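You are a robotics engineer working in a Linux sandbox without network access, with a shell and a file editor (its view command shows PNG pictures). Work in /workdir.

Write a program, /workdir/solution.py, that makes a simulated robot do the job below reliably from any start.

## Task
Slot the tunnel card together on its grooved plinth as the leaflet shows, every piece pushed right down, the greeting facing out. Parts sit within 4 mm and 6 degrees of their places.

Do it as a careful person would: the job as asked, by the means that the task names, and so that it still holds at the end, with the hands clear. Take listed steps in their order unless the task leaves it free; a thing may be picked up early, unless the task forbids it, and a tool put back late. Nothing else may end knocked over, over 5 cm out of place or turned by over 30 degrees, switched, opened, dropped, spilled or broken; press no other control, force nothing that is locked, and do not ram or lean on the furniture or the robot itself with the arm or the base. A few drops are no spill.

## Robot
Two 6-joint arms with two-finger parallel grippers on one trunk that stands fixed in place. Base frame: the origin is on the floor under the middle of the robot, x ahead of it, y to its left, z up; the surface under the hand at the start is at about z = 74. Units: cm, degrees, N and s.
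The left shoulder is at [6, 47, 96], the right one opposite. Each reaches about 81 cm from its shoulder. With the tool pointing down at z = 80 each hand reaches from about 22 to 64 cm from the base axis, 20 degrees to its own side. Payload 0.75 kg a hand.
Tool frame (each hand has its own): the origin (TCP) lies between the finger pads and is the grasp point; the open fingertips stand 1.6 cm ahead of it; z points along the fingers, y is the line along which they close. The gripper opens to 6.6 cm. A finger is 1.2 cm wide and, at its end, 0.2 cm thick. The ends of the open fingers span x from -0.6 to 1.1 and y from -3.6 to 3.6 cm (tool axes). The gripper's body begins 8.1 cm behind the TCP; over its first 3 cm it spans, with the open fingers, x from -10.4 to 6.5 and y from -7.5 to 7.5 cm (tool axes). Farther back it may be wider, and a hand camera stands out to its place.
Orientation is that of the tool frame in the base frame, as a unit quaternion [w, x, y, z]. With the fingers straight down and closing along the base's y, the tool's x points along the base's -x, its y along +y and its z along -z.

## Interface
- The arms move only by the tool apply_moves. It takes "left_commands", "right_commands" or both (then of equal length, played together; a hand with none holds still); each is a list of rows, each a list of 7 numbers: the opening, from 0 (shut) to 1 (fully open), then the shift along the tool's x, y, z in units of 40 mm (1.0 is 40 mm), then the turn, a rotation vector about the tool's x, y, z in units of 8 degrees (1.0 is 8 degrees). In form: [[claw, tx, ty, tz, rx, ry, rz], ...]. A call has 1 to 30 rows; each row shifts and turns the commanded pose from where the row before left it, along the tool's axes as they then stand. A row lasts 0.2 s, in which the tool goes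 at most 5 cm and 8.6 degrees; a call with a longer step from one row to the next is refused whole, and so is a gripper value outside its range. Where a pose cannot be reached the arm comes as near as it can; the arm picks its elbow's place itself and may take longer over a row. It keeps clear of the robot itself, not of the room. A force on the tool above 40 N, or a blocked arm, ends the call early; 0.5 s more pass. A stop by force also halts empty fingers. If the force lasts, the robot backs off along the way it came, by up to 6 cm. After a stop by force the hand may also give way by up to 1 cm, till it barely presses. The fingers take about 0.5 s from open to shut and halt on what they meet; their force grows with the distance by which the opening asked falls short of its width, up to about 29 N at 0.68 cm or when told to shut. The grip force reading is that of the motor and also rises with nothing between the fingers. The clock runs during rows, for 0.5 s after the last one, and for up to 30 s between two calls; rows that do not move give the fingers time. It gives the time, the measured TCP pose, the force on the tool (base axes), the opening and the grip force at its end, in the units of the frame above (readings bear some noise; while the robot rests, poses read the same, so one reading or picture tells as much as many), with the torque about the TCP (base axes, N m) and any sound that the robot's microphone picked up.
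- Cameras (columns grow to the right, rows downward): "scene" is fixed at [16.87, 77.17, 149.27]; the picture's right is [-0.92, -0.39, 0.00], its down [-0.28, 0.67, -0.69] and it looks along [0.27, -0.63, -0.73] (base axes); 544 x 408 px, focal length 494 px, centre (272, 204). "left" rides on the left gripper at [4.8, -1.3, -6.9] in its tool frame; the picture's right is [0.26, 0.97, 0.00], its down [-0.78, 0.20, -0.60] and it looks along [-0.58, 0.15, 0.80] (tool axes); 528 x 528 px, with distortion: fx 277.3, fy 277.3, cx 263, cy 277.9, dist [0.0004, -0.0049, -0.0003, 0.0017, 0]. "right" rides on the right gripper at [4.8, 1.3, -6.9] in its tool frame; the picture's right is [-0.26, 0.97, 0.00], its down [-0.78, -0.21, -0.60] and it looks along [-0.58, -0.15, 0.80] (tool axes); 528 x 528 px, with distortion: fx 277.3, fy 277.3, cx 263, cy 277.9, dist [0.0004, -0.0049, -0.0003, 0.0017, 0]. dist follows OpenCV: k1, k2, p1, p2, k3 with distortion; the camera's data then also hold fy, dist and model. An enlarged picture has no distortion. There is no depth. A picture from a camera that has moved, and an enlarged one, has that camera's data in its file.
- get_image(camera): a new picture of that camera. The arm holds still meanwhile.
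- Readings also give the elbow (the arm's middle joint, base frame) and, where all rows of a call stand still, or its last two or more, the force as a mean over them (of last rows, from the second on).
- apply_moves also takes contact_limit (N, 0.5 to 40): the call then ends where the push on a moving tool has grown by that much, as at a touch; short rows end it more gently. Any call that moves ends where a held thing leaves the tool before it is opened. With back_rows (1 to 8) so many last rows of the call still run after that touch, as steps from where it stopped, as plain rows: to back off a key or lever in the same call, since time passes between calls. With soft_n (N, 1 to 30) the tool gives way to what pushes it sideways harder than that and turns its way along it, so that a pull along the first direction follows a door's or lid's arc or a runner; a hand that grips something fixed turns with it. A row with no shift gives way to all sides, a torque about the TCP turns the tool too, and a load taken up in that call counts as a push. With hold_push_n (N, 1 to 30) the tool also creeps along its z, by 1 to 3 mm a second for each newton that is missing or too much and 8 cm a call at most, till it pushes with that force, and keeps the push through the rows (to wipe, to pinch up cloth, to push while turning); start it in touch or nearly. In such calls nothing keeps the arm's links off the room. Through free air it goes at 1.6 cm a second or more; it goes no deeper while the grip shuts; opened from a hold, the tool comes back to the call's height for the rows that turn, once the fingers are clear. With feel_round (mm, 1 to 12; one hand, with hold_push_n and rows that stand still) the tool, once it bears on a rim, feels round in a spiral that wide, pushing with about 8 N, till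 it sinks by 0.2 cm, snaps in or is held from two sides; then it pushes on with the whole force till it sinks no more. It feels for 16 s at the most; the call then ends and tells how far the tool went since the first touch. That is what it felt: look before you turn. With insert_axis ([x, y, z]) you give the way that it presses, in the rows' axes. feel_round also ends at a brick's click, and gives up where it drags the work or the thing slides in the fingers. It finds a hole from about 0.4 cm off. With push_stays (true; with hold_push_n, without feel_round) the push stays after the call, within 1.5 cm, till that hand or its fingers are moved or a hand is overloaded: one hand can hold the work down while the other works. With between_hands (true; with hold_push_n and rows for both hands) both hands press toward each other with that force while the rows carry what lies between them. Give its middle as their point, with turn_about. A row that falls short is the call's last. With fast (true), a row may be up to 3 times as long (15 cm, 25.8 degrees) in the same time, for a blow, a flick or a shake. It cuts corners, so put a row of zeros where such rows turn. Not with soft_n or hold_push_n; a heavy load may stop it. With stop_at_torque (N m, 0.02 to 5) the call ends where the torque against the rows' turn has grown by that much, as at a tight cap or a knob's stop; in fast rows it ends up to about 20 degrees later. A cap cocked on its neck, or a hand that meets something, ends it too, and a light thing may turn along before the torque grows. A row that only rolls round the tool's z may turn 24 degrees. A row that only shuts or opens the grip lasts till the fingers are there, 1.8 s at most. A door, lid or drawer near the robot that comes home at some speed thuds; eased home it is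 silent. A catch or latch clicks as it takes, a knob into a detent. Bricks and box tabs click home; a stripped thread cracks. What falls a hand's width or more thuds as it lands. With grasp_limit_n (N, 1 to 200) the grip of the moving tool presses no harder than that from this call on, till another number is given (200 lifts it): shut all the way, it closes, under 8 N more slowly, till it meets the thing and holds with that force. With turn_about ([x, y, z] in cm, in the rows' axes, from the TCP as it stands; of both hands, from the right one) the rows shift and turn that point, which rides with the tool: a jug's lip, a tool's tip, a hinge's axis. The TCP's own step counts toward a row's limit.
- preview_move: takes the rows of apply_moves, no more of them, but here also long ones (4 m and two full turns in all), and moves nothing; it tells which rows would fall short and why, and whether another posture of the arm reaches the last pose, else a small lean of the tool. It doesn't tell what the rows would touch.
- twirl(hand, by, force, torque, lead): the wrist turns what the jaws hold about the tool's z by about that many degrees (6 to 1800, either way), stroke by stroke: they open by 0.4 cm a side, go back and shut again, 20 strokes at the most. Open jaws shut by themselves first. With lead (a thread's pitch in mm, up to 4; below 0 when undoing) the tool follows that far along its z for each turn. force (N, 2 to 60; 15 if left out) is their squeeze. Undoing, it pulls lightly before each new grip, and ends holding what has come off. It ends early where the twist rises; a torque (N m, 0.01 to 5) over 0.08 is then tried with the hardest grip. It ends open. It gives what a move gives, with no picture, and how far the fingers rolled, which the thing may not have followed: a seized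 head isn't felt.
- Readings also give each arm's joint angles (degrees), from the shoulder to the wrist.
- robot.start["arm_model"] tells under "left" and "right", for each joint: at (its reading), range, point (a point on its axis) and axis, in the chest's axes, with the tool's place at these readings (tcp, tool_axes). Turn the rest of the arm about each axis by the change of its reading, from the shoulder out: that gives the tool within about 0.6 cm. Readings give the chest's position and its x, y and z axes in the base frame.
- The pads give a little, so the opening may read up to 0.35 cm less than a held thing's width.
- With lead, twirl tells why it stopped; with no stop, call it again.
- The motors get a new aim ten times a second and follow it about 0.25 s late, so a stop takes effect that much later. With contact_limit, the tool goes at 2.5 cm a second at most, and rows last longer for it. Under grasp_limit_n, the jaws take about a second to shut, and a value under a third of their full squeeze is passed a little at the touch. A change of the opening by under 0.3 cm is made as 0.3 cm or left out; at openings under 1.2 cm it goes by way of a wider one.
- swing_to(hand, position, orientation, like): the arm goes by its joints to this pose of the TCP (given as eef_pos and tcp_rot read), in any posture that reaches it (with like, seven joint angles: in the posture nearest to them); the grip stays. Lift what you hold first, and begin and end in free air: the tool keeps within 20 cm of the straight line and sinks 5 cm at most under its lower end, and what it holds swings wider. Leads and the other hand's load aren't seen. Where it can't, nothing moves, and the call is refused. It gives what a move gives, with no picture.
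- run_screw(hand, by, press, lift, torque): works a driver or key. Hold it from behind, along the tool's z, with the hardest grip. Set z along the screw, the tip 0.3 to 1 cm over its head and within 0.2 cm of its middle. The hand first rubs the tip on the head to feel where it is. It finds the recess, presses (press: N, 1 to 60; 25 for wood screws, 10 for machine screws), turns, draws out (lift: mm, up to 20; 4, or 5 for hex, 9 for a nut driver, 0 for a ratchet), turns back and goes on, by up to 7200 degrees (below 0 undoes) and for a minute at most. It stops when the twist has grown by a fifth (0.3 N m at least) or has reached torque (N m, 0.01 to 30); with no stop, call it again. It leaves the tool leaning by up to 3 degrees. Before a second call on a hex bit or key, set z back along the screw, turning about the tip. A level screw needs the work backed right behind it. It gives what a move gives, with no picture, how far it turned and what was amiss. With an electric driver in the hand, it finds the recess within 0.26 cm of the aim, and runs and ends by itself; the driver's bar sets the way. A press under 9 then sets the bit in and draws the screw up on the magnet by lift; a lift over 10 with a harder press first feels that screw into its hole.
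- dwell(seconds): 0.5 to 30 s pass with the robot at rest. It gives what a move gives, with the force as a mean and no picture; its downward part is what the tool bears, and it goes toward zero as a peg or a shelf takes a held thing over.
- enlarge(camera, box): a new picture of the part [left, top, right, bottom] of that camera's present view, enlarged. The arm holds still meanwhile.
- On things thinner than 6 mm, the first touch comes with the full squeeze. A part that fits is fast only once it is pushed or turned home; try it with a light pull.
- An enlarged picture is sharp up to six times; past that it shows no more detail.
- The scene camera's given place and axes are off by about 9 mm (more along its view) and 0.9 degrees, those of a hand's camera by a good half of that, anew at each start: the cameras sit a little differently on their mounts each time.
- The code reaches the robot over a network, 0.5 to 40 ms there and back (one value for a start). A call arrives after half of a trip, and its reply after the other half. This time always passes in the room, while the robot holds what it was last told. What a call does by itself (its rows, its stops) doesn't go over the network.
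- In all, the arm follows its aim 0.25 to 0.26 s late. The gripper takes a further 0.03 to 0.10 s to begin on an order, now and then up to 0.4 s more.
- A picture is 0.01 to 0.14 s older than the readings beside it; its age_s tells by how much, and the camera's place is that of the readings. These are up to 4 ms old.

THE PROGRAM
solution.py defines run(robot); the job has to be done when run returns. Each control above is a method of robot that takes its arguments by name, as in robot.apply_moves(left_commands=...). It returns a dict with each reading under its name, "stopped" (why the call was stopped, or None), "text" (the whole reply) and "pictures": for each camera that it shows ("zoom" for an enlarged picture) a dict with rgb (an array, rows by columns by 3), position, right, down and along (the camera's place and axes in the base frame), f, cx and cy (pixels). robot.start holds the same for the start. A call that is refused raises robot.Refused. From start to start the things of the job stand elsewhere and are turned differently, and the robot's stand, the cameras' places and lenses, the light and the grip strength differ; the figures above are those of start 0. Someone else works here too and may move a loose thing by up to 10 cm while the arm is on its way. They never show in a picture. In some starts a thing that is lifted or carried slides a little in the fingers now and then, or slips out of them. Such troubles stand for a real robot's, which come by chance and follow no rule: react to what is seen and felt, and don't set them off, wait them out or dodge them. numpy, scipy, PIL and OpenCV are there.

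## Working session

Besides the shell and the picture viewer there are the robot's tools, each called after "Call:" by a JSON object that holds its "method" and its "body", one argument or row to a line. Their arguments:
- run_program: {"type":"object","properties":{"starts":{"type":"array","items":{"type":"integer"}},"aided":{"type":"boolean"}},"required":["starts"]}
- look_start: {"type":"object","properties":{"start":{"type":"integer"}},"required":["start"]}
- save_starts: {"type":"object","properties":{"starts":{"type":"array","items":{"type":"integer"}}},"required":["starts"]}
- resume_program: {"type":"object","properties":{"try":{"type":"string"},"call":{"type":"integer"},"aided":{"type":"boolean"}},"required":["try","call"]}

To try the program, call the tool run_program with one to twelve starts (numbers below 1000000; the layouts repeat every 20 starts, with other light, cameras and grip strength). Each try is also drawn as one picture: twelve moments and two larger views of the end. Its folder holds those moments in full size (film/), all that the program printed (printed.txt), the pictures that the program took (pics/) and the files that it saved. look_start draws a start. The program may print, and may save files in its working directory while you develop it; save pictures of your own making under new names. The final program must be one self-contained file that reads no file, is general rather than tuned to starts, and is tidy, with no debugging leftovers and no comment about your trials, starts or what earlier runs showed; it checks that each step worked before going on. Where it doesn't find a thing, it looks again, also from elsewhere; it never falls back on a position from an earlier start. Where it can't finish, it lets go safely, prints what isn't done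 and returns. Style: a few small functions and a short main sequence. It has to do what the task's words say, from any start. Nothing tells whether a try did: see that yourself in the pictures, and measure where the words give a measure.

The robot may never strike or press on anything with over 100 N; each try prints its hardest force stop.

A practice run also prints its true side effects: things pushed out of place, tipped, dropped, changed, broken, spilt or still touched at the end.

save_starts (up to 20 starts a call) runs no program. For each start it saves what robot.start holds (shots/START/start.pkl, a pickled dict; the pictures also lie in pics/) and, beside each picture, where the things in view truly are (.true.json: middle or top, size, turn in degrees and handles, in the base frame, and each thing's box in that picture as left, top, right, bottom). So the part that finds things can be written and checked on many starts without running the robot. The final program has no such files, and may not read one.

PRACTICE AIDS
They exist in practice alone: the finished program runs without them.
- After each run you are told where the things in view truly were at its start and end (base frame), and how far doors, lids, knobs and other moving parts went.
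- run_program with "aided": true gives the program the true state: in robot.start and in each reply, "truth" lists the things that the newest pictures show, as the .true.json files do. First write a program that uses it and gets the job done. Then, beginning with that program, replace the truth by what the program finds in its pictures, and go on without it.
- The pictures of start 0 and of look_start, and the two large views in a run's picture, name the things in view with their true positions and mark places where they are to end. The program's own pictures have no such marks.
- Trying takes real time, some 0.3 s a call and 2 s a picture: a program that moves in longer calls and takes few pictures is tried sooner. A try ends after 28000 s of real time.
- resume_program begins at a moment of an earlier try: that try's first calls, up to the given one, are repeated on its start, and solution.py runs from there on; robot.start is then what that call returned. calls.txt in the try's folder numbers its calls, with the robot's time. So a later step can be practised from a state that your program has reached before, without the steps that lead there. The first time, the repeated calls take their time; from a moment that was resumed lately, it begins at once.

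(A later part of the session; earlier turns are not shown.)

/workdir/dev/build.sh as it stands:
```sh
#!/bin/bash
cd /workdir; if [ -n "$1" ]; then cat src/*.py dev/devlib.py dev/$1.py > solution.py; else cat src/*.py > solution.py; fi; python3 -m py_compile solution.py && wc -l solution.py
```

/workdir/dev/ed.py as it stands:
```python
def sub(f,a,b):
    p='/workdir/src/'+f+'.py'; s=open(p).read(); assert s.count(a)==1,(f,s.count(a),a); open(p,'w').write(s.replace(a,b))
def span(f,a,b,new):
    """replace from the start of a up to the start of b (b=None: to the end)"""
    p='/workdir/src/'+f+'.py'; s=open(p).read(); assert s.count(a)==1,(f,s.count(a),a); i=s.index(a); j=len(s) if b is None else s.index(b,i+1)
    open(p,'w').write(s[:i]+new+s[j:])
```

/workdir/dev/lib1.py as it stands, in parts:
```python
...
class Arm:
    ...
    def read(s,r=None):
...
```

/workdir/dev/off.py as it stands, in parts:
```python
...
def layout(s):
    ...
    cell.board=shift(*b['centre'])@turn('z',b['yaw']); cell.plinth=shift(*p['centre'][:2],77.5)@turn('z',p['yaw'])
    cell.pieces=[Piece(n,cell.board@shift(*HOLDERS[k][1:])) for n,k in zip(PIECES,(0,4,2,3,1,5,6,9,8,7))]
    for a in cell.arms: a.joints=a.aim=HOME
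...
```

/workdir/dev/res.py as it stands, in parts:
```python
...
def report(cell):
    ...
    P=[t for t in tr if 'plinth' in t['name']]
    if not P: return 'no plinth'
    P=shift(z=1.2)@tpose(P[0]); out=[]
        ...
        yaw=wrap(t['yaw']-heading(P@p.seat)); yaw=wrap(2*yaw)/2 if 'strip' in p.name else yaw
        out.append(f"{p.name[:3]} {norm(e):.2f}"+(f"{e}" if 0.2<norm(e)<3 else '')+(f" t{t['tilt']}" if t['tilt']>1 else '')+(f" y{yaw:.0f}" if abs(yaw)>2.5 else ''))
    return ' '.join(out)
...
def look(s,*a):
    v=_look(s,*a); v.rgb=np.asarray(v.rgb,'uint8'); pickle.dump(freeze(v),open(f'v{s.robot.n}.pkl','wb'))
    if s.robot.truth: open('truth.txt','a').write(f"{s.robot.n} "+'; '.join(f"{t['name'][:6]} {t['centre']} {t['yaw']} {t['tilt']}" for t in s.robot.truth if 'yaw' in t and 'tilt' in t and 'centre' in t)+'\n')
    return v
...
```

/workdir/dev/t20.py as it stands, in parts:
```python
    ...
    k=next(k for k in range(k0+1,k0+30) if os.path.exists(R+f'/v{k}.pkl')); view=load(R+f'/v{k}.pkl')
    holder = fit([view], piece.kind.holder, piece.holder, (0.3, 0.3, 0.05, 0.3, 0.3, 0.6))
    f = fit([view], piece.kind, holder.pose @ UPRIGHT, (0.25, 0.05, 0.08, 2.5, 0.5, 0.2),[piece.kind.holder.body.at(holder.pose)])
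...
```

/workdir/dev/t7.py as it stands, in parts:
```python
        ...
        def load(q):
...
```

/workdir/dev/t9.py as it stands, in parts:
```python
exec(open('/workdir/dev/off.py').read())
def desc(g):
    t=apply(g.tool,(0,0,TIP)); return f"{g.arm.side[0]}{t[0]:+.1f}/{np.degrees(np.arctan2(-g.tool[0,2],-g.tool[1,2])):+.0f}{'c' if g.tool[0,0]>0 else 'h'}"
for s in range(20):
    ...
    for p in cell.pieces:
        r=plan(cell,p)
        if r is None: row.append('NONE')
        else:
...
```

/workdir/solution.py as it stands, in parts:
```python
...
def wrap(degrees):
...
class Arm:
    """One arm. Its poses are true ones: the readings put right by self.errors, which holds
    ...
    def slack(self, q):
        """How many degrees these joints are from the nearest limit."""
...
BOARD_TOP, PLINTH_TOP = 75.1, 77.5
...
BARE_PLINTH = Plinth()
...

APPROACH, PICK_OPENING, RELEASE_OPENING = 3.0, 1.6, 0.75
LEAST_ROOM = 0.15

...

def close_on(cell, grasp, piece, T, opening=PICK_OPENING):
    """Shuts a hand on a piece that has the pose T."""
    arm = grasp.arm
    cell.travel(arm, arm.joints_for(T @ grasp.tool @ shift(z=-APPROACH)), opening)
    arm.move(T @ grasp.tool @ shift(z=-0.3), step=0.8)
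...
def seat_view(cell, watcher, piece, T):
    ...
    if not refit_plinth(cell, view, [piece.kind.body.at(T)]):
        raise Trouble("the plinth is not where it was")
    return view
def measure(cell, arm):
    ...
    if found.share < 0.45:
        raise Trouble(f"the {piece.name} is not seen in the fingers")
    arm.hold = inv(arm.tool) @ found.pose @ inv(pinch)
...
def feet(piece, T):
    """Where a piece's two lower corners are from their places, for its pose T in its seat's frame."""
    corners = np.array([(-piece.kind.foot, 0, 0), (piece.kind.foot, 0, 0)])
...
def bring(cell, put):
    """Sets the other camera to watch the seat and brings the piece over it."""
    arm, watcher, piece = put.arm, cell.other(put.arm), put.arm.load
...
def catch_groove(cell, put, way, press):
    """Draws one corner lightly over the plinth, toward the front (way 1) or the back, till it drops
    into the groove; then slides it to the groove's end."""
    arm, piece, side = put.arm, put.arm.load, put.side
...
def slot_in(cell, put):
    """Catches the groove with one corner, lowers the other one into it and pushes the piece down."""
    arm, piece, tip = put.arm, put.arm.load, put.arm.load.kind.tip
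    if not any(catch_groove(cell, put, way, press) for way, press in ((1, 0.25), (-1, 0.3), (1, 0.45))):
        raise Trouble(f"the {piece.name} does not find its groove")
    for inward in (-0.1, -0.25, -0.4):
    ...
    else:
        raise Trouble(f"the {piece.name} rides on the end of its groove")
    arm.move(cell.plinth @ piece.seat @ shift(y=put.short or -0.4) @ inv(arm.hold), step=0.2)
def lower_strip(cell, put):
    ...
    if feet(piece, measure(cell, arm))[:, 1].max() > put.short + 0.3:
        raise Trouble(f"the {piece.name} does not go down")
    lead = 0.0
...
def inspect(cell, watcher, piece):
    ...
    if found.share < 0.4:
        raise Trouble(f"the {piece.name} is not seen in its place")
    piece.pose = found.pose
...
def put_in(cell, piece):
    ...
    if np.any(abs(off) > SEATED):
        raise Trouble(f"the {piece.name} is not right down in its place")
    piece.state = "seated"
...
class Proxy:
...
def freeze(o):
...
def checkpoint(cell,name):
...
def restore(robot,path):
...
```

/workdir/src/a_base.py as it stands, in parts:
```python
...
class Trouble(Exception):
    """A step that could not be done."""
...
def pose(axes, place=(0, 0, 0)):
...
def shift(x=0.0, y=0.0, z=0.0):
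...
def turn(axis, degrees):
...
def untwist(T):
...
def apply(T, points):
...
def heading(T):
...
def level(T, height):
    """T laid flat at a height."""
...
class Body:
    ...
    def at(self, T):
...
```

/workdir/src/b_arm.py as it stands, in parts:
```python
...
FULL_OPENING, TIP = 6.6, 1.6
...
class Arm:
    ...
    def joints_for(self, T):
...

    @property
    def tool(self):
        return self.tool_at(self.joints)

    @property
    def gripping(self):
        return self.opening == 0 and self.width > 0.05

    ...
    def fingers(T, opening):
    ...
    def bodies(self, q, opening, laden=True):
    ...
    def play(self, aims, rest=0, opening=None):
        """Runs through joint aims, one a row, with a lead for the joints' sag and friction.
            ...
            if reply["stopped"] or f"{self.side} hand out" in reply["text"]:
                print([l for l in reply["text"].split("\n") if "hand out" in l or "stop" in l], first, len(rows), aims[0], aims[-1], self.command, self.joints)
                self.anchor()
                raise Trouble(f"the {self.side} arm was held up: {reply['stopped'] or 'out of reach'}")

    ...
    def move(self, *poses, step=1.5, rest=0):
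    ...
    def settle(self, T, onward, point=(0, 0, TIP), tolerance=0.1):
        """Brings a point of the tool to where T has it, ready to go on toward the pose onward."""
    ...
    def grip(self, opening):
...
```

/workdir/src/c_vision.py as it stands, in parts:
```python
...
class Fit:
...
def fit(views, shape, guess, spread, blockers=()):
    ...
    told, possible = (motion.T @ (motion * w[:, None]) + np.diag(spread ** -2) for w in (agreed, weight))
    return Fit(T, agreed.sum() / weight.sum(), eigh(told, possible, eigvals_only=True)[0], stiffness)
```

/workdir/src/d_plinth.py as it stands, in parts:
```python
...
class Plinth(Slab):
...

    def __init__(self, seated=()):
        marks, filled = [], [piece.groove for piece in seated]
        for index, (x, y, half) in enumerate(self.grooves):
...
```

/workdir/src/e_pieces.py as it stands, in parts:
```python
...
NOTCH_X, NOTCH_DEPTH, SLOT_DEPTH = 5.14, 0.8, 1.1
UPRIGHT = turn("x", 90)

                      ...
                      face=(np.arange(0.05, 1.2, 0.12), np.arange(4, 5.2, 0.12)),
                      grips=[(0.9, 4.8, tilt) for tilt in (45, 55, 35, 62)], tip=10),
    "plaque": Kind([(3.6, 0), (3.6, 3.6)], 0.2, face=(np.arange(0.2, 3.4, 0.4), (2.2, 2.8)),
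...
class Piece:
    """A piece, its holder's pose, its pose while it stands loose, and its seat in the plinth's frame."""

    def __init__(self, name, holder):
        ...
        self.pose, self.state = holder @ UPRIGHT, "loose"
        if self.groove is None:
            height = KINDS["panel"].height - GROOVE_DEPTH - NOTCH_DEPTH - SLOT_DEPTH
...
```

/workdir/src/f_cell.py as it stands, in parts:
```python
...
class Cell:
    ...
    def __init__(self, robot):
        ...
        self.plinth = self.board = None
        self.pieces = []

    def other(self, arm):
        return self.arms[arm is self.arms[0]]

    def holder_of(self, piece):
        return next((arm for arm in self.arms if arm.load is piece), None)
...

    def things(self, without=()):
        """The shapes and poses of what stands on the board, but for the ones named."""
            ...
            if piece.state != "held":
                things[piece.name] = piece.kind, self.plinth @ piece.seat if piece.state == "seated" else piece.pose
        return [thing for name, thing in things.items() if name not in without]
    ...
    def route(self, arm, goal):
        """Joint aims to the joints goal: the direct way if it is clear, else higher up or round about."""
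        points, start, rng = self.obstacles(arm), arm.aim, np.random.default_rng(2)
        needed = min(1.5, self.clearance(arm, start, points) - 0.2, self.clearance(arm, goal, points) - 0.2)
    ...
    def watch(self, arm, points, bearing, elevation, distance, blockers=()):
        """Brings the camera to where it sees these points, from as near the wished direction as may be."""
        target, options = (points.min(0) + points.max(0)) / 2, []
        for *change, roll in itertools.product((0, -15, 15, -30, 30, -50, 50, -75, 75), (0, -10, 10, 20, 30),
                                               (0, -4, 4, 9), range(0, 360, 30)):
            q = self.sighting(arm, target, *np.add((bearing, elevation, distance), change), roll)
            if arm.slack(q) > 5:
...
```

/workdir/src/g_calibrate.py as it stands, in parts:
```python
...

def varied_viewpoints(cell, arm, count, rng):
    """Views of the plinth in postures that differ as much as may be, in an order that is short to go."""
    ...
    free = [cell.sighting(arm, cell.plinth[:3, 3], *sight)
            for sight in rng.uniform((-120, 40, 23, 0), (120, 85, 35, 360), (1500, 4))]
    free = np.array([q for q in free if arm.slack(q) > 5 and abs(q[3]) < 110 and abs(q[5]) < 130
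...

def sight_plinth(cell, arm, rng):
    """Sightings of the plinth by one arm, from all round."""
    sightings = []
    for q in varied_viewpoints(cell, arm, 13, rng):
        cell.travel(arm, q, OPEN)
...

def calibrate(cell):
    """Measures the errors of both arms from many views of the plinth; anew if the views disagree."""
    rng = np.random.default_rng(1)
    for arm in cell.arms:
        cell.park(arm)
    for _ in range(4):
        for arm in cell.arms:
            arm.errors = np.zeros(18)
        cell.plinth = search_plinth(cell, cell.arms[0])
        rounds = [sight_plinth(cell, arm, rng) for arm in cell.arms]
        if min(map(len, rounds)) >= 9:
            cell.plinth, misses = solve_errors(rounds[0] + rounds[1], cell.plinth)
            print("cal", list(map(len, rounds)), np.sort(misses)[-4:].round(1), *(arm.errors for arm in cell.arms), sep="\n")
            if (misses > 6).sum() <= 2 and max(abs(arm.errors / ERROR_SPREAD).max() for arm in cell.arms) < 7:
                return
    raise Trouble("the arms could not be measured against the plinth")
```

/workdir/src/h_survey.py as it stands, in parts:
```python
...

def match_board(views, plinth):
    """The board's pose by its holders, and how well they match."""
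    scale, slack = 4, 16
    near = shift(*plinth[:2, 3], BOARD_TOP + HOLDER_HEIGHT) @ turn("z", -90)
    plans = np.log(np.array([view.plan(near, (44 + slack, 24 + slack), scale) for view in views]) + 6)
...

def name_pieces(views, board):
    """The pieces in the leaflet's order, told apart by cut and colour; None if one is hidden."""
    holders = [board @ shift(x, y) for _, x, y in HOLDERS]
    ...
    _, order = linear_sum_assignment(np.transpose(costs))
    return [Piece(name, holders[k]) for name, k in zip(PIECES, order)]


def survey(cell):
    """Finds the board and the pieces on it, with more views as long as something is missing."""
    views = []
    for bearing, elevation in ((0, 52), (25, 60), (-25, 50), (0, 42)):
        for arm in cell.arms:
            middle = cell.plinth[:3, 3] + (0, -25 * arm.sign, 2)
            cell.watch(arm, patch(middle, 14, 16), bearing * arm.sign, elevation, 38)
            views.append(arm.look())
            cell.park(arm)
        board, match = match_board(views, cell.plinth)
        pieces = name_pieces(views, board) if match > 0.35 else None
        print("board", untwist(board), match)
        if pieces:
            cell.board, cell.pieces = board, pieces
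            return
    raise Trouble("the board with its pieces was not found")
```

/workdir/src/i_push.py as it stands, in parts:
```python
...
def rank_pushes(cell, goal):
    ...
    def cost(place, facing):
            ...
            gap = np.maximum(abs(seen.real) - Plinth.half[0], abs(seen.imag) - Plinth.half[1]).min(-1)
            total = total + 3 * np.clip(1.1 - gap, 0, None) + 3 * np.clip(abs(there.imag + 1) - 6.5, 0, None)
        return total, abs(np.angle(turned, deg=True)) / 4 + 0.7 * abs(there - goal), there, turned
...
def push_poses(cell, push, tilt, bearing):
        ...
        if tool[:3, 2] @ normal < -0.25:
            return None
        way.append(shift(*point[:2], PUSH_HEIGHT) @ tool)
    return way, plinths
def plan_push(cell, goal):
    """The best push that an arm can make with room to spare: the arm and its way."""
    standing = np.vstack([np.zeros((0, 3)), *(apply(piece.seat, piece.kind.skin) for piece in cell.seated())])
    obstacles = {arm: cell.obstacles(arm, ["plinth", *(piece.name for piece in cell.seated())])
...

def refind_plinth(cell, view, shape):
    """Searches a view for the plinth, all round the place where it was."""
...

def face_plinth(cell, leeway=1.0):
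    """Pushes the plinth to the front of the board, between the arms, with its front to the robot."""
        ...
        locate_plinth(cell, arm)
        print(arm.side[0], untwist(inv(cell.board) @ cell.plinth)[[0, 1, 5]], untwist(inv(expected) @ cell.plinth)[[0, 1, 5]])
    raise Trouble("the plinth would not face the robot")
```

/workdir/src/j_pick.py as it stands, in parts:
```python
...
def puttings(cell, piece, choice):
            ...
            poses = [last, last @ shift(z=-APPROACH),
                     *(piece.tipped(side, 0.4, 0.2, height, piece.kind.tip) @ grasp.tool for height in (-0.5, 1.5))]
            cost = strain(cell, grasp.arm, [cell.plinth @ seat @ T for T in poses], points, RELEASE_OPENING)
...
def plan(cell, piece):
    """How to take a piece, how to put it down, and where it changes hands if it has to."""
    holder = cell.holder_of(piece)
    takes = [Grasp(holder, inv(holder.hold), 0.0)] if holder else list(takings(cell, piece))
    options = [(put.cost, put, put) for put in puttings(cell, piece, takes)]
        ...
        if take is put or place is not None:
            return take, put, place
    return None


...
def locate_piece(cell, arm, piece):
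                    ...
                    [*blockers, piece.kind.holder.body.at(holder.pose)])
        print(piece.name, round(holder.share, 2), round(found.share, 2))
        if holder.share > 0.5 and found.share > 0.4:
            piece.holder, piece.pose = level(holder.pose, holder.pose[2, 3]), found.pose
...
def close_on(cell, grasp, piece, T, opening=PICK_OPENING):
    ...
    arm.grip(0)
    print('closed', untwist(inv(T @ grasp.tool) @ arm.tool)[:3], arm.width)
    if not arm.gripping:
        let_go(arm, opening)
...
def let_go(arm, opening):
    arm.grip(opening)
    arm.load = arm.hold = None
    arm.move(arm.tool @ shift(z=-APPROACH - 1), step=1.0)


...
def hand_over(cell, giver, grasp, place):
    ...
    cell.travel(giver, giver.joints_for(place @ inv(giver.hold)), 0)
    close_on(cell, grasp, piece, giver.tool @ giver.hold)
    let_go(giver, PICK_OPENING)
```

```bash
cd /workdir; cp -r src src_bak_0535; cat > /tmp/e.py <<'E'
exec(open('/workdir/dev/ed.py').read())
sub('b_arm','''                print([l for l in reply["text"].split("\\n") if "hand out" in l or "stop" in l], first, len(rows), aims[0], aims[-1], self.command, self.joints)
''','')
sub('g_calibrate','''            print("cal", list(map(len, rounds)), np.sort(misses)[-4:].round(1), *(arm.errors for arm in cell.arms), sep="\\n")
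''','')
span('g_calibrate','def calibrate(cell):',None,'''def calibrate(cell):
    """Measures the errors of both arms from many views of the plinth."""
    for arm in cell.arms:
        arm.errors = np.zeros(18)
        cell.park(arm)
    cell.plinth = search_plinth(cell, cell.arms[0])
    rounds = [sight_plinth(cell, arm) for arm in cell.arms]
    if min(map(len, rounds)) < 9:
        raise Trouble("the plinth was seen too seldom")
    cell.plinth, misses = solve_errors(rounds[0] + rounds[1], cell.plinth)
    if (misses > 6).sum() > 2 or max(abs(arm.errors / ERROR_SPREAD).max() for arm in cell.arms) > 7:
        raise Trouble("the views of the plinth disagree")
''')
sub('g_calibrate','def sight_plinth(cell, arm, rng):','def sight_plinth(cell, arm):')
sub('g_calibrate','varied_viewpoints(cell, arm, 13, rng)','varied_viewpoints(cell, arm, 13)')
sub('g_calibrate','def varied_viewpoints(cell, arm, count, rng):','def varied_viewpoints(cell, arm, count):')
sub('g_calibrate','in rng.uniform((-120','in cell.rng.uniform((-120')

# vision helper
sub('c_vision','''    return Fit(T, agreed.sum() / weight.sum(), eigh(told, possible, eigvals_only=True)[0], stiffness)
''','''    return Fit(T, agreed.sum() / weight.sum(), eigh(told, possible, eigvals_only=True)[0], stiffness)


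def nearest_fit(views, shape, guess, spreads, blockers=()):
    """Fits with wider and wider spreads; a wider one is believed only if it matches clearly better."""
    fits = [fit(views, shape, guess, spread, blockers) for spread in spreads]
    return fits[np.argmax([found.share - 0.06 * rank for rank, found in enumerate(fits)])]
''')
sub('d_plinth','def __init__(self, seated=()):','def __init__(self, pieces=()):')
sub('d_plinth','[piece.groove for piece in seated]','[piece.groove for piece in pieces]')
sub('d_plinth','for piece in seated]','for piece in pieces]')
sub('e_pieces','for tilt in (45, 55, 35, 62)], tip=10)','for tilt in (45, 55, 35, 62)], tip=15)')
span('e_pieces','''    """A piece, its holder's pose''','        if self.groove is None:','''    """A piece. berth: its holder's pose on the board; seat: its pose on the plinth;
    holder, pose: where the holder and the piece were last seen.
    Its state goes from waiting (in the holder) by held and standing (at its seat, unchecked) to seated."""

    def __init__(self, name, berth):
        cut, _, self.groove = PIECES[name]
        self.name, self.kind, self.berth = name, KINDS[cut], berth
        self.holder, self.pose, self.state = None, None, "waiting"
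''')
sub('e_pieces','UPRIGHT = turn("x", 90)','INWARD = 0.35\nUPRIGHT = turn("x", 90)')
sub('f_cell','''        self.pieces = []
''','''        self.pieces = []
        self.rng, self.variation = np.random.default_rng(1), np.zeros(3)
''')
span('f_cell','    def holder_of(self','    def things(self','''    def bearer(self, piece):
        return next((arm for arm in self.arms if arm.load is piece), None)

    def placed(self):
        return [piece for piece in self.pieces if piece.state in ("standing", "seated")]

''')
sub('f_cell','''self.plinth @ piece.seat if piece.state == "seated" else piece.pose''','''piece.pose if piece.state == "waiting" else self.plinth @ piece.seat''')
sub('f_cell','points, start, rng = self.obstacles(arm), arm.aim, np.random.default_rng(2)','points, start, rng = self.obstacles(arm), arm.aim, self.rng')
sub('f_cell','''        target, options = (points.min(0) + points.max(0)) / 2, []
''','''        target, options = (points.min(0) + points.max(0)) / 2, []
        wish = self.variation + (bearing, elevation, distance)
''')
sub('f_cell','*np.add((bearing, elevation, distance), change), roll)','*(wish + change), roll)')

sub('h_survey','''def match_board(views, plinth):
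    """The board's pose by its holders, and how well they match."""''','''def match_board(views, middle):
    """The pose of the board, by its holders, near a middle; and how well they match."""''')
sub('h_survey','shift(*plinth[:2, 3], BOARD_TOP','shift(*middle, BOARD_TOP')
sub('h_survey','None if one is hidden','none if one is hidden')
sub('h_survey','            return None\n','            return []\n')
sub('h_survey','Piece(name, holders[k]) for','Piece(name, shift(*HOLDERS[k][1:])) for')
span('h_survey','def survey(cell):',None,'''def survey(cell):
    """Finds the board, and the first time the pieces on it, with more views as long as something is missing."""
    views, (x, y) = [], (cell.plinth if cell.board is None else cell.board)[:2, 3]
    for bearing, elevation in ((0, 52), (25, 60), (-25, 50), (0, 42)):
        for arm in cell.arms:
            cell.watch(arm, patch((x, y - 25 * arm.sign, PLINTH_TOP + 2), 14, 16), bearing * arm.sign, elevation, 38)
            views.append(arm.look())
            cell.park(arm)
        board, match = match_board(views, (x, y))
        pieces = (cell.pieces or name_pieces(views, board)) if match > 0.35 else []
        if pieces:
            cell.board, cell.pieces = board, pieces
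            for piece in pieces:
                piece.holder = board @ piece.berth
                piece.pose = piece.holder @ UPRIGHT
            return
    raise Trouble("the board with its pieces was not found")
''')
import re
p='/workdir/src/i_push.py'; s=open(p).read().replace('cell.seated()','cell.placed()'); open(p,'w').write(s)
sub('i_push','np.clip(1.1 - gap','np.clip(1.5 - gap')
sub('i_push','''        print(arm.side[0], untwist(inv(cell.board) @ cell.plinth)[[0, 1, 5]], untwist(inv(expected) @ cell.plinth)[[0, 1, 5]])
''','')
span('i_push','def face_plinth(',None,'''def push_plinth(cell, goal):
    arm, poses, expected = plan_push(cell, goal)
    cell.park(cell.other(arm))
    cell.travel(arm, arm.joints_for(poses[0]), 0)
    arm.move(poses[1])
    arm.settle(poses[1], poses[2], tolerance=0.3)
    arm.move(*poses[2:], step=0.8)
    cell.plinth = expected
    locate_plinth(cell, arm)


def arrange(cell):
    """Finds the plinth and the board, and pushes the plinth to the board's front, between the arms,
    till it faces the robot. With pieces on it, it is pushed only if it is well out of that place."""
    locate_plinth(cell, next(arm for arm in cell.arms if not arm.load))
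    survey(cell)
    goal, leeway = complex(np.clip(cell.board[1, 3], -2, 3.5), -5.5), 2 if cell.placed() else 1
    for pushes in range(45):
        on_board = inv(cell.board) @ cell.plinth
        if abs(heading(on_board)) < 4 * leeway and abs(complex(*on_board[:2, 3]) - goal) < 1.5 * leeway:
            return survey(cell) if pushes else None
        push_plinth(cell, goal)
    raise Trouble("the plinth would not face the robot")
''')

sub('j_pick','''    holder = cell.holder_of(piece)
    takes = [Grasp(holder, inv(holder.hold), 0.0)] if holder else''','''    bearer = cell.bearer(piece)
    takes = [Grasp(bearer, inv(bearer.hold), 0.0)] if bearer else''')
sub('j_pick','''            return take, put, place
    return None
''','''            return take, put, place
    raise Trouble(f"no way to seat the {piece.name}")
''')
sub('j_pick','piece.tipped(side, 0.4, 0.2, height,','piece.tipped(side, INWARD, 0.2, height,')
sub('j_pick','''        print(piece.name, round(holder.share, 2), round(found.share, 2))
''','')
sub('j_pick','(0.3, 0.3, 0.05, 0.3, 0.3, 0.6)','(0.4, 0.4, 0.05, 0.3, 0.3, 0.6)')
sub('j_pick','''    print('closed', untwist(inv(T @ grasp.tool) @ arm.tool)[:3], arm.width)
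''','')
sub('j_pick','''    arm.grip(opening)
    arm.load = arm.hold = None
''','''    arm.load = arm.hold = None
    arm.grip(opening)
''')
E
python3 /tmp/e.py
cat > src/k_insert.py <<'E'


# ---------------------------------------------------------------- seating a piece

SEATED = np.array([0.33, 0.3, 0.33])
HOLD_SPREADS = [(0.1, 0.05, 0.1, 0.7, 0.7, 0.7), (0.25, 0.25, 0.15, 1, 1, 2), (0.7, 0.7, 0.15, 1, 1, 7)]
STAND_SPREADS = [(0.1, 0.3, 0.05, 1.5, 0.3, 1.5), (0.3, 0.8, 0.15, 3, 1, 4)]


def watch_seat(cell, watcher, piece, blockers=()):
    outline = np.vstack([rim(piece.kind, cell.plinth @ piece.seat @ shift(y=1.5)), rim(BARE_PLINTH, cell.plinth)])
    bearing = heading(cell.plinth) + 90 + watcher.sign * (10 if piece.kind.tip else 50)
    cell.watch(watcher, outline, bearing, 35, 30, blockers)


def seat_view(cell, watcher, piece, T):
    """The watcher's picture of the plinth and of a piece that has about the pose T. It measures the plinth anew."""
    view = watcher.look(np.vstack([rim(piece.kind, T), rim(BARE_PLINTH, cell.plinth)]))
    view.blockers += cell.blockers(watcher, ["plinth", piece.name])
    found = fit([view], Plinth(cell.placed()), cell.plinth, (0.4, 0.4, 0.1, 0.2, 0.2, 1.5), [piece.kind.body.at(T)])
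    if found.least < 0.4:
        raise Trouble("the plinth is not where it was")
    cell.plinth = level(found.pose, found.pose[2, 3])
    return view


def measure(cell, arm):
    """Measures with both cameras how the piece lies in the fingers; gives its pose in its seat's frame."""
    piece = arm.load
    arm.play([arm.aim], rest=1)
    if not arm.gripping:
        raise Trouble(f"the {piece.name} is not in the fingers")
    views = [arm.look(), seat_view(cell, cell.other(arm), piece, arm.carried)]
    views[0].blockers += cell.blockers(arm, ["plinth"])
    pinch = shift(*apply(inv(arm.hold), (0, 0, TIP)))
    found = nearest_fit(views, Group([(piece.kind, inv(pinch))]), arm.carried @ pinch, HOLD_SPREADS,
                        [BARE_PLINTH.body.at(cell.plinth)])
    if found.share < 0.4:
        raise Trouble(f"the {piece.name} is not seen in the fingers")
    arm.hold = inv(arm.tool) @ found.pose @ inv(pinch)
    return inv(cell.plinth @ piece.seat) @ arm.carried


def feet(piece, T):
    """Where a piece's two lower corners are from their places, for its pose T in its seat's frame."""
    corners = np.array([(-piece.kind.foot, 0, 0), (piece.kind.foot, 0, 0)])
    return apply(T, corners) - corners


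def bring(cell, put):
    """Sets the other camera to watch the seat and brings the piece over it."""
    arm, watcher, piece = put.arm, cell.other(put.arm), put.arm.load
    coming = arm.bodies(arm.joints_for(cell.plinth @ piece.seat @ shift(y=1.5) @ put.tool), 0, laden=False)
    watch_seat(cell, watcher, piece, coming)
    seat_view(cell, watcher, piece, arm.carried)
    T = cell.plinth @ piece.seat @ piece.tipped(put.side, INWARD, 0.2, 1.2, piece.kind.tip) @ inv(arm.hold)
    cell.travel(arm, arm.joints_for(T @ shift(z=-1.5)), 0)
    arm.move(T, step=0.8)
    measure(cell, arm)


def catch_groove(cell, put, way, press):
    """Draws one corner lightly over the plinth, toward the front (way 1) or the back, till it drops
    into the groove; then slides it to the groove's end. Tells whether the corner is in."""
    arm, piece, slant = put.arm, put.arm.load, 4 if way > 0 else -2
    corner = (put.side * piece.kind.foot, 0, 0)

    def tool(back, height, lean=0, inward=INWARD):
        tipped = piece.tipped(put.side, inward, back * way, height, piece.kind.tip, lean)
        return cell.plinth @ piece.seat @ tipped @ inv(arm.hold)

    def height():
        return apply(inv(cell.plinth @ piece.seat) @ arm.carried, corner)[1] - piece.depth

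    arm.settle(tool(0.25, 0.3, slant), tool(0, -0.5, slant), apply(arm.hold, corner))
    arm.move(tool(0.25, -press, slant), step=0.2)
    top = np.clip(height(), -0.1, 0.08)
    for back in np.arange(0.1, -0.8, -0.12):
        if height() < top - 0.09:
            break
        press += 0.03 + np.clip(height() - top, 0, 0.1)
        arm.move(tool(back, -min(press, 0.7), slant), step=0.06)
    for depth in (0.55, 0.85):
        arm.move(tool(0, -depth), step=0.15)
        if height() < -0.12:
            arm.move(tool(0, -0.5, inward=-0.1), step=0.15)
            if apply(measure(cell, arm), corner)[1] < piece.depth - 0.12:
                return True
            break
    arm.move(tool(0, 1.0), step=0.4)
    measure(cell, arm)
    return False


def slot_in(cell, put):
    """Catches the groove with one corner, lowers the other one into it and pushes the piece down."""
    arm, piece, tip = put.arm, put.arm.load, put.arm.load.kind.tip
    if not any(catch_groove(cell, put, way, press) for way, press in ((1, 0.25), (-1, 0.3), (1, 0.4))):
        raise Trouble(f"the {piece.name} does not find its groove")
    for inward in (-0.1, -0.25, -0.4):
        arm.move(*(cell.plinth @ piece.seat @ piece.tipped(put.side, inward, 0, -0.5, angle) @ inv(arm.hold)
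                   for angle in np.linspace(tip * 0.75, 0, 4)), step=0.15)
        if feet(piece, measure(cell, arm))[:, 1].max() < piece.depth - 0.15:
            break
    else:
        raise Trouble(f"the {piece.name} rides on the end of its groove")
    arm.move(cell.plinth @ piece.seat @ shift(y=put.short or -0.4) @ inv(arm.hold), step=0.2)


def lower(arm, seat, depth, end):
    """Lowers the held piece straight into a seat of some depth, down to the height end.
    Where it catches, it is circled a little."""
    def tool(height, radius=0.0, angle=0.0):
        return seat @ shift(radius * np.cos(angle), height, radius * np.sin(angle)) @ inv(arm.hold)

    arm.settle(tool(depth + 0.2), tool(0))
    for height in np.linspace(depth - 0.4, end, 5):
        arm.move(tool(height), step=0.15)
        for radius in (0.25, 0.45, 0.6):
            if (inv(seat) @ arm.carried)[1, 3] < max(height, 0) + 0.25:
                break
            arm.move(*(tool(height, radius, angle) for angle in np.arange(0, 7, 0.8)), tool(height), step=0.12)


def lock_frames(cell, put):
    """Lowers a strip into the frames' notches, sets the frames upright by it and pushes it down."""
    arm, piece, lead = put.arm, put.arm.load, 0.0
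    lower(arm, cell.plinth @ piece.seat, piece.depth, put.short or -0.2)
    if feet(piece, measure(cell, arm))[:, 1].max() > put.short + 0.5:
        raise Trouble(f"the {piece.name} does not go down")
    for _ in range(6):
        arm.move(cell.plinth @ piece.seat @ shift(lead, put.short or -0.15) @ inv(arm.hold), step=0.06)
        off = (inv(cell.plinth @ piece.seat) @ arm.carried)[0, 3]
        if abs(off) < 0.1:
            break
        lead -= 0.7 * off


def inspect(cell, watcher, piece):
    """Measures a piece that stands at its seat; it counts as seated if it is right down in its place."""
    view = seat_view(cell, watcher, piece, cell.plinth @ piece.seat)
    found = nearest_fit([view], piece.kind, cell.plinth @ piece.seat, STAND_SPREADS, [BARE_PLINTH.body.at(cell.plinth)])
    if found.share < 0.35:
        raise Trouble(f"the {piece.name} is not seen in its place")
    piece.pose = found.pose
    if np.all(abs(feet(piece, inv(cell.plinth @ piece.seat) @ found.pose)) < SEATED):
        piece.state = "seated"


def put_in(cell, piece):
    """Takes a piece from where it is, stands it in its seat and inspects it."""
    take, put, place = plan(cell, piece)
    if piece.state != "held":
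        cell.park(cell.other(take.arm))
        if piece.state == "waiting":
            locate_piece(cell, take.arm, piece)
        pick(cell, take, piece)
    if place is not None:
        hand_over(cell, take.arm, put, place)
    piece.seat = put.seat
    bring(cell, put)
    (slot_in if piece.kind.tip else lock_frames)(cell, put)
    piece.state = "standing"
    let_go(put.arm, RELEASE_OPENING)
    inspect(cell, cell.other(put.arm), piece)


def seat(cell, piece):
    """Seats a piece. One that already stands at its seat gets a second look first."""
    if piece.state == "standing":
        watcher = cell.arms[cell.rng.integers(2)]
        watch_seat(cell, watcher, piece)
        inspect(cell, watcher, piece)
        cell.park(watcher)
    if piece.state != "seated":
        put_in(cell, piece)
    if piece.state != "seated":
        raise Trouble(f"the {piece.name} is not right down in its place")
E
cat > src/z_main.py <<'E'


# ---------------------------------------------------------------- the job

def clear_hands(cell):
    """Lifts the hands out of the work after a step has failed."""
    for arm in cell.arms:
        if arm.load and not arm.gripping:
            at_seat = norm((inv(cell.plinth @ arm.load.seat) @ arm.carried)[:3, 3]) < arm.load.depth + 1
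            arm.load.state = "standing" if at_seat else "waiting"
            let_go(arm, RELEASE_OPENING)
        if arm.tool[2, 3] < PLINTH_TOP + 14:
            arm.move(shift(z=3.5) @ arm.tool, step=0.6)
    for arm in cell.arms:
        cell.park(arm)


def persist(cell, step, *arguments):
    """Does a step. If it fails, things are looked for anew, from other places, and it is tried again."""
    for attempt in range(6):
        cell.variation = cell.rng.normal(0, (15, 5, 1.5)) if attempt else np.zeros(3)
        try:
            if attempt:
                clear_hands(cell)
            if attempt and step is seat:
                arrange(cell)
            return step(cell, *arguments)
        except (Trouble, cell.robot.Refused) as trouble:
            print(f"Setback: {trouble}.")
    raise Trouble("too many setbacks")


def put_back(cell, arm):
    """Stands the held piece in an empty holder."""
    piece, points = arm.load, cell.fixtures()
    for other in (piece, *cell.pieces):
        T = other.holder @ UPRIGHT
        if (other.state != "waiting" and other.kind.foot >= piece.kind.foot
                and strain(cell, arm, [T @ shift(y=y) @ inv(arm.hold) for y in (0, 3)], points, 0) < np.inf):
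            cell.travel(arm, arm.joints_for(T @ shift(y=3) @ inv(arm.hold)), 0)
            lower(arm, T, HOLDER_HEIGHT, 0)
            piece.state, piece.pose = "waiting", T
            return let_go(arm, RELEASE_OPENING)


def withdraw(cell):
    for arm in cell.arms:
        if arm.load:
            put_back(cell, arm)
        cell.park(arm)


def run(robot):
    cell = Cell(robot)
    try:
        persist(cell, calibrate)
        persist(cell, arrange)
        for piece in cell.pieces:
            persist(cell, seat, piece)
    except Trouble:
        seated = [piece.name for piece in cell.pieces if piece.state == "seated"]
        print("Not done:", ", ".join(name for name in PIECES if name not in seated))
    try:
        persist(cell, withdraw)
    except Trouble:
        print("Not done: taking the hands away")
E
cat > /tmp/e.py <<'E'
exec(open('/workdir/dev/ed.py').read())
sub('b_arm','''    @property
    def gripping(self):''','''    @property
    def carried(self):
        """The pose of the piece in the fingers."""
        return self.tool @ self.hold

    @property
    def gripping(self):''')
sub('j_pick','giver.tool @ giver.hold','giver.carried')
E
python3 /tmp/e.py; grep -n "print" src/*.py
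```

```text
src/z_main.py:29:            print(f"Setback: {trouble}.")
src/z_main.py:62:        print("Not done:", ", ".join(name for name in PIECES if name not in seated))
src/z_main.py:66:        print("Not done: taking the hands away")
```

```bash
cd /workdir; cat > /tmp/e.py <<'E'
exec(open('/workdir/dev/ed.py').read())
sub('j_pick','''def close_on(cell, grasp, piece, T, opening=PICK_OPENING):
    """Shuts a hand on a piece that has the pose T."""
    arm = grasp.arm
''','''def close_on(cell, grasp, piece, T):
    """Shuts a hand on a piece that has the pose T."""
    arm, opening = grasp.arm, RETAKE_OPENING if piece.state == "standing" else PICK_OPENING
''')
sub('j_pick','APPROACH, PICK_OPENING, RELEASE_OPENING = 3.0, 1.6, 0.75\nLEAST_ROOM = 0.15','PICK_OPENING, RETAKE_OPENING, RELEASE_OPENING = 1.6, 1.1, 0.75\nAPPROACH, LEAST_ROOM = 3.0, 0.15')
sub('z_main','''        if arm.tool[2, 3] < PLINTH_TOP + 14:
            arm.move(shift(z=3.5) @ arm.tool, step=0.6)
''','''        above = shift(z=3.5) @ arm.tool
        if arm.tool[2, 3] < PLINTH_TOP + 14 and arm.slack(arm.joints_for(above)) > 0:
            arm.move(above, step=0.6)
''')
sub('z_main','''"""Lifts the hands out of the work after a step has failed."""''','''"""Lifts the hands out of the work and parks them."""''')
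sub('z_main','''def withdraw(cell):
    for arm in cell.arms:
        if arm.load:
            put_back(cell, arm)
        cell.park(arm)
''','''def withdraw(cell):
    clear_hands(cell)
    for arm in cell.arms:
        if arm.load:
            put_back(cell, arm)
            cell.park(arm)
''')
E
python3 /tmp/e.py
python3 - <<'E'
p='/workdir/dev/off.py'; s=open(p).read()
s=s.replace("cell.pieces=[Piece(n,cell.board@shift(*HOLDERS[k][1:])) for n,k in zip(PIECES,(0,4,2,3,1,5,6,9,8,7))]","cell.pieces=[Piece(n,shift(*HOLDERS[k][1:])) for n,k in zip(PIECES,(0,4,2,3,1,5,6,9,8,7))]\n    for q in cell.pieces: q.holder=cell.board@q.berth; q.pose=q.holder@UPRIGHT")
open(p,'w').write(s)
p='/workdir/dev/t9.py'; s=open(p).read()
s=s.replace("        r=plan(cell,p)\n","        try: r=plan(cell,p)\n        except Trouble: r=None\n")
open(p,'w').write(s)
E
cat > dev/full.py <<'E'
import traceback
_run=run; _seat=seat; _look=Arm.look; CELL=[]; SEEN={}
def tpose(t):
    return shift(*t['centre'])@turn('z',t['yaw'])
def report(cell):
    tr=cell.robot.truth
    if not tr: return ''
    P=[t for t in tr if 'plinth' in t['name']]
    if not P: return 'no plinth'
    P=shift(z=1.2)@tpose(P[0]); out=[]
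    for p in cell.pieces:
        c=[t for t in tr if t['name'].split()[0]==p.name.split()[0] or ('strip' in p.name and 'strip' in t['name'])]
        if not c: out.append(p.name[:3]+'?'); continue
        want=apply(p.seat,(0,p.kind.height/2,0)); e,t=min(((apply(inv(P),t['centre'])-want,t) for t in c),key=lambda x:norm(x[0]))
        yaw=wrap(t['yaw']-heading(P@p.seat)); yaw=wrap(2*yaw)/2 if 'strip' in p.name else yaw
        out.append(f"{p.name[:3]} {norm(e):.2f}"+(f"{e}" if 0.2<norm(e)<3 else '')+(f" t{t['tilt']}" if t['tilt']>1 else '')+(f" y{yaw:.0f}" if abs(yaw)>2.5 else ''))
    return ' '.join(out)
def seat(cell,piece):
    CELL[:]=[cell]; k=SEEN[piece.name]=SEEN.get(piece.name,0)+1; checkpoint(cell,piece.name[:5].strip()+('' if k==1 else str(k))); _seat(cell,piece)
def look(s,*a):
    v=_look(s,*a); v.rgb=np.asarray(v.rgb,'uint8'); pickle.dump(freeze(v),open(f'v{s.robot.n}.pkl','wb'))
    if s.robot.truth: open('truth.txt','a').write(f"{s.robot.n} "+'; '.join(f"{t['name'][:6]} {t['centre']} {t['yaw']} {t['tilt']}" for t in s.robot.truth if 'yaw' in t and 'tilt' in t and 'centre' in t)+'\n')
    return v
Arm.look=look
def after(name,f):
    g=globals()[name]
    def w(*a,**k):
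        r=g(*a,**k); f(r,sys._getframe(1),*a,**k); return r
    globals()[name]=w
def _f(r,fr,views,shape,guess,spread,blockers=()):
    who=fr.f_code.co_name
    if who=='<listcomp>': who=fr.f_back.f_code.co_name
    if who=='nearest_fit': print(f'{r.share:.2f}',end=' ')
    elif who=='locate_piece': print('L',round(r.share,2),untwist(inv(guess)@r.pose))
    elif who=='seat_view': print('P',round(r.least,2),untwist(inv(guess)@r.pose)[[0,1,5]],end=' ')
after('fit',_f)
after('nearest_fit',lambda r,fr,v,s,guess,*a:print('d',untwist(inv(guess)@r.pose),end=' '))
after('measure',lambda r,fr,cell,arm:print('at',untwist(r),cell.robot.n))
after('inspect',lambda r,fr,cell,w,p:print('INSPECT',feet(p,inv(cell.plinth@p.seat)@p.pose).ravel(),p.state,cell.robot.n))
after('catch_groove',lambda r,fr,*a:print('CATCH',r))
after('calibrate',lambda r,fr,cell:print('cal',cell.robot.n,*(a.errors for a in cell.arms),sep='\n'))
after('match_board',lambda r,fr,*a:print('board',untwist(r[0])[[0,1,5]],round(r[1],2)))
after('push_plinth',lambda r,fr,cell,g:print('push',untwist(inv(cell.board)@cell.plinth)[[0,1,5]],cell.robot.n))
after('close_on',lambda r,fr,cell,g,p,T:print('closed',untwist(inv(T@g.tool)@g.arm.tool)[:3],g.arm.width,cell.robot.n))
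def _d(g):
    t=apply(g.tool,(0,0,TIP)); return f"{g.arm.side[0]}{t[0]:+.1f}/{np.degrees(np.arctan2(-g.tool[0,2],-g.tool[1,2])):+.0f}{'c' if g.tool[0,0]>0 else 'h'}"
after('plan',lambda r,fr,cell,p:print('\n==',p.name,p.state,_d(r[0]),_d(r[1]),round(r[1].cost,2),r[1].side,r[1].short,cell.robot.n))
_move=Arm.move
def move(s,*a,**k):
    _move(s,*a,**k); fr=sys._getframe(1); who=fr.f_code.co_name; L=fr.f_locals
    if who=='catch_groove': print(apply(inv(L['cell'].plinth@L['piece'].seat)@s.carried,L['corner'])[[2,1]]-(0,L['piece'].depth),end='')
    if who=='lower': print((inv(L['seat'])@s.carried)[:3,3],end='')
    if who=='lock_frames': print('c',(inv(L['cell'].plinth@L['piece'].seat)@s.carried)[:3,3],end='')
Arm.move=move
_Trouble_init=Trouble.__init__
def _ti(s,*a):
    _Trouble_init(s,*a); print('\nRAISED',' < '.join(f.name for f in traceback.extract_stack()[-2:-9:-1]),PROXY[0].n if PROXY else '')
Trouble.__init__=_ti; PROXY=[]
def logged(job,robot):
    out=sys.stdout; log=open('log.txt','w'); sys.stdout=log
    try: job()
    except Exception as e:
        traceback.print_exc(file=log); print('Not done: CRASH',repr(e))
    finally:
        sys.stdout=out; log.close(); t=open('log.txt').read().split('\n')
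        print('\n'.join([l[l.find('Setback'):][9:150] for l in t if 'Setback' in l]+[l[l.find('Not done'):] for l in t if 'Not done' in l]))
        if CELL and robot.start.get('truth') is not None:
            CELL[0].robot.get_image(camera='scene'); r=report(CELL[0]); print(r); open('log.txt','a').write('REPORT '+r+'\n')
def run(robot):
    PROXY[:]=[Proxy(robot)]; logged(lambda:_run(PROXY[0]),robot)
E
cat > dev/mkres.sh <<'E'
#!/bin/bash
# usage: mkres.sh TRY CK [N pieces] [extra file] -> builds solution.py that resumes from that checkpoint
cd /workdir; cat dev/full.py > dev/res.py; [ -n "$4" ] && cat dev/$4.py >> dev/res.py; cat >> dev/res.py <<F
def run(robot):
    cell=restore(robot,'/workdir/runs/$1/ck_$2.pkl'); PROXY[:]=[cell.robot]
    def job():
        try:
            for piece in [p for p in cell.pieces if p.state!='seated'][:${3:-1}]: persist(cell,seat,piece)
        except Trouble as t: print('Not done',t)
        persist(cell,withdraw)
    logged(job,robot)
F
dev/build.sh res; python3 -c "
import pickle; print('call',pickle.load(open('/workdir/runs/$1/ck_$2.pkl','rb'))['n'])"
E
time python3 dev/t9.py | cut -d'|' -f6-; dev/build.sh full
```

```text
 l-0.6/+10c 0.5 | l-0.6/+10c 0.5 | l-0.9/-45h 0.2 | r+0.9/+55c 0.1 | r-1.0/+10cS 1.3 4
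 l+0.6/-10h 0.5 | l-0.6/+10c 0.5 | l-0.9/-45h 0.3 | r+0.9/+55c 0.2 | r+1.0/-0h 0.6 4
 l+0.6/-10h 0.5 | l-0.6/+10c 0.5 | l-0.9/-45h 0.5 | r+0.9/+45c 0.3 | r+1.0/-0h 0.6 4
 l-0.6/+10c 0.5 | l-0.6/+10c 0.5 | l-0.9/-45h 0.6 | r+0.9/+55c 0.1 | l+1.0/-0h 0.7 4
 l-0.6/+10c 0.5 | l+0.6/-30hS 0.8 | r+0.9/+45c>l-0.9/-55h 0.1 | r+0.9/+55c 0.1 | r+1.0/-0h 0.6 3
 l-0.6/+10c 0.5 | l+0.6/-20h 0.5 | r+0.9/+45c>l-0.9/-45h 0.2 | r+0.9/+55c 0.2 | r+1.0/-0h 0.6 4
 l-0.6/+10c 0.5 | l-0.6/+10c 0.5 | l-0.9/-45h 0.4 | r+0.9/+45c 0.3 | r+1.0/-0h 0.7 4
 l-0.6/+10c 0.5 | l-0.6/+10c 0.5 | l-0.9/-45h 0.3 | r+0.9/+55c 0.1 | l+1.0/-5h 0.9 5
 l+0.6/-10h 0.5 | l+0.6/-10h 0.5 | l-0.9/-45h 0.6 | r+0.9/+55c 0.2 | r+1.0/-0h 0.9 4
 l-0.6/+10c 0.5 | l-0.6/+20c 0.5 | r+0.9/+45c>l-0.9/-45h 0.2 | r+0.9/+45c 0.3 | r+1.0/-0h 0.6 4
 l-0.6/+10c 0.5 | l-0.6/+10c 0.5 | l-0.9/-45h 0.4 | r+0.9/+55c 0.1 | l+1.0/-5h 0.8 3
 l-0.6/+10c 0.5 | l-0.6/+10c 0.5 | l-0.9/-45h 0.3 | r+0.9/+55c 0.1 | r+2.6/+58c>l-1.0/+5c 0.7 6
 l-0.6/+10c 0.5 | l+0.6/-10h 0.5 | l-0.9/-45h 0.5 | r+0.9/+45c 0.3 | r+1.0/-0h 0.8 5
 l-0.6/+10c 0.5 | l+0.6/-40hS 0.9 | r+0.9/+45c>l-0.9/-55h 0.1 | r+0.9/+55c 0.1 | r+1.0/-0h 0.6 3
 l-0.6/+10c 0.5 | l+0.6/-20h 0.5 | r+0.9/+45c>l-0.9/-45h 0.2 | r+0.9/+45c 0.3 | r+1.0/-0h 0.6 4
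 l-0.6/+10c 0.5 | l-0.6/+10c 0.5 | l-0.9/-45h 0.2 | r+0.9/+55c 0.1 | r-1.0/+15cS 1.6 5
 l-0.6/+10c 0.5 | l+0.6/-30hS 0.8 | r+0.9/+45c>l-0.9/-55h 0.1 | r+0.9/+55c 0.1 | r+1.0/-0h 0.6 4
 l-0.6/+10c 0.5 | l+0.6/-20h 0.5 | r+0.9/+45c>l-0.9/-55h 0.2 | r+0.9/+45c 0.3 | r+1.0/-0h 0.6 4
 l-0.6/+10c 0.5 | l+0.6/-10h 0.5 | r+0.9/+45c>l-0.9/-55h 0.1 | r+0.9/+55c 0.1 | r+1.0/-0h 1.0 5
 l-0.6/+10c 0.5 | l-0.6/+10c 0.5 | l-0.9/-45h 0.2 | r+0.9/+55c 0.1 | r-1.0/+15cS 1.6 7
1567 solution.py
real	1m25.308s
user	1m25.113s
sys	0m0.177s
```

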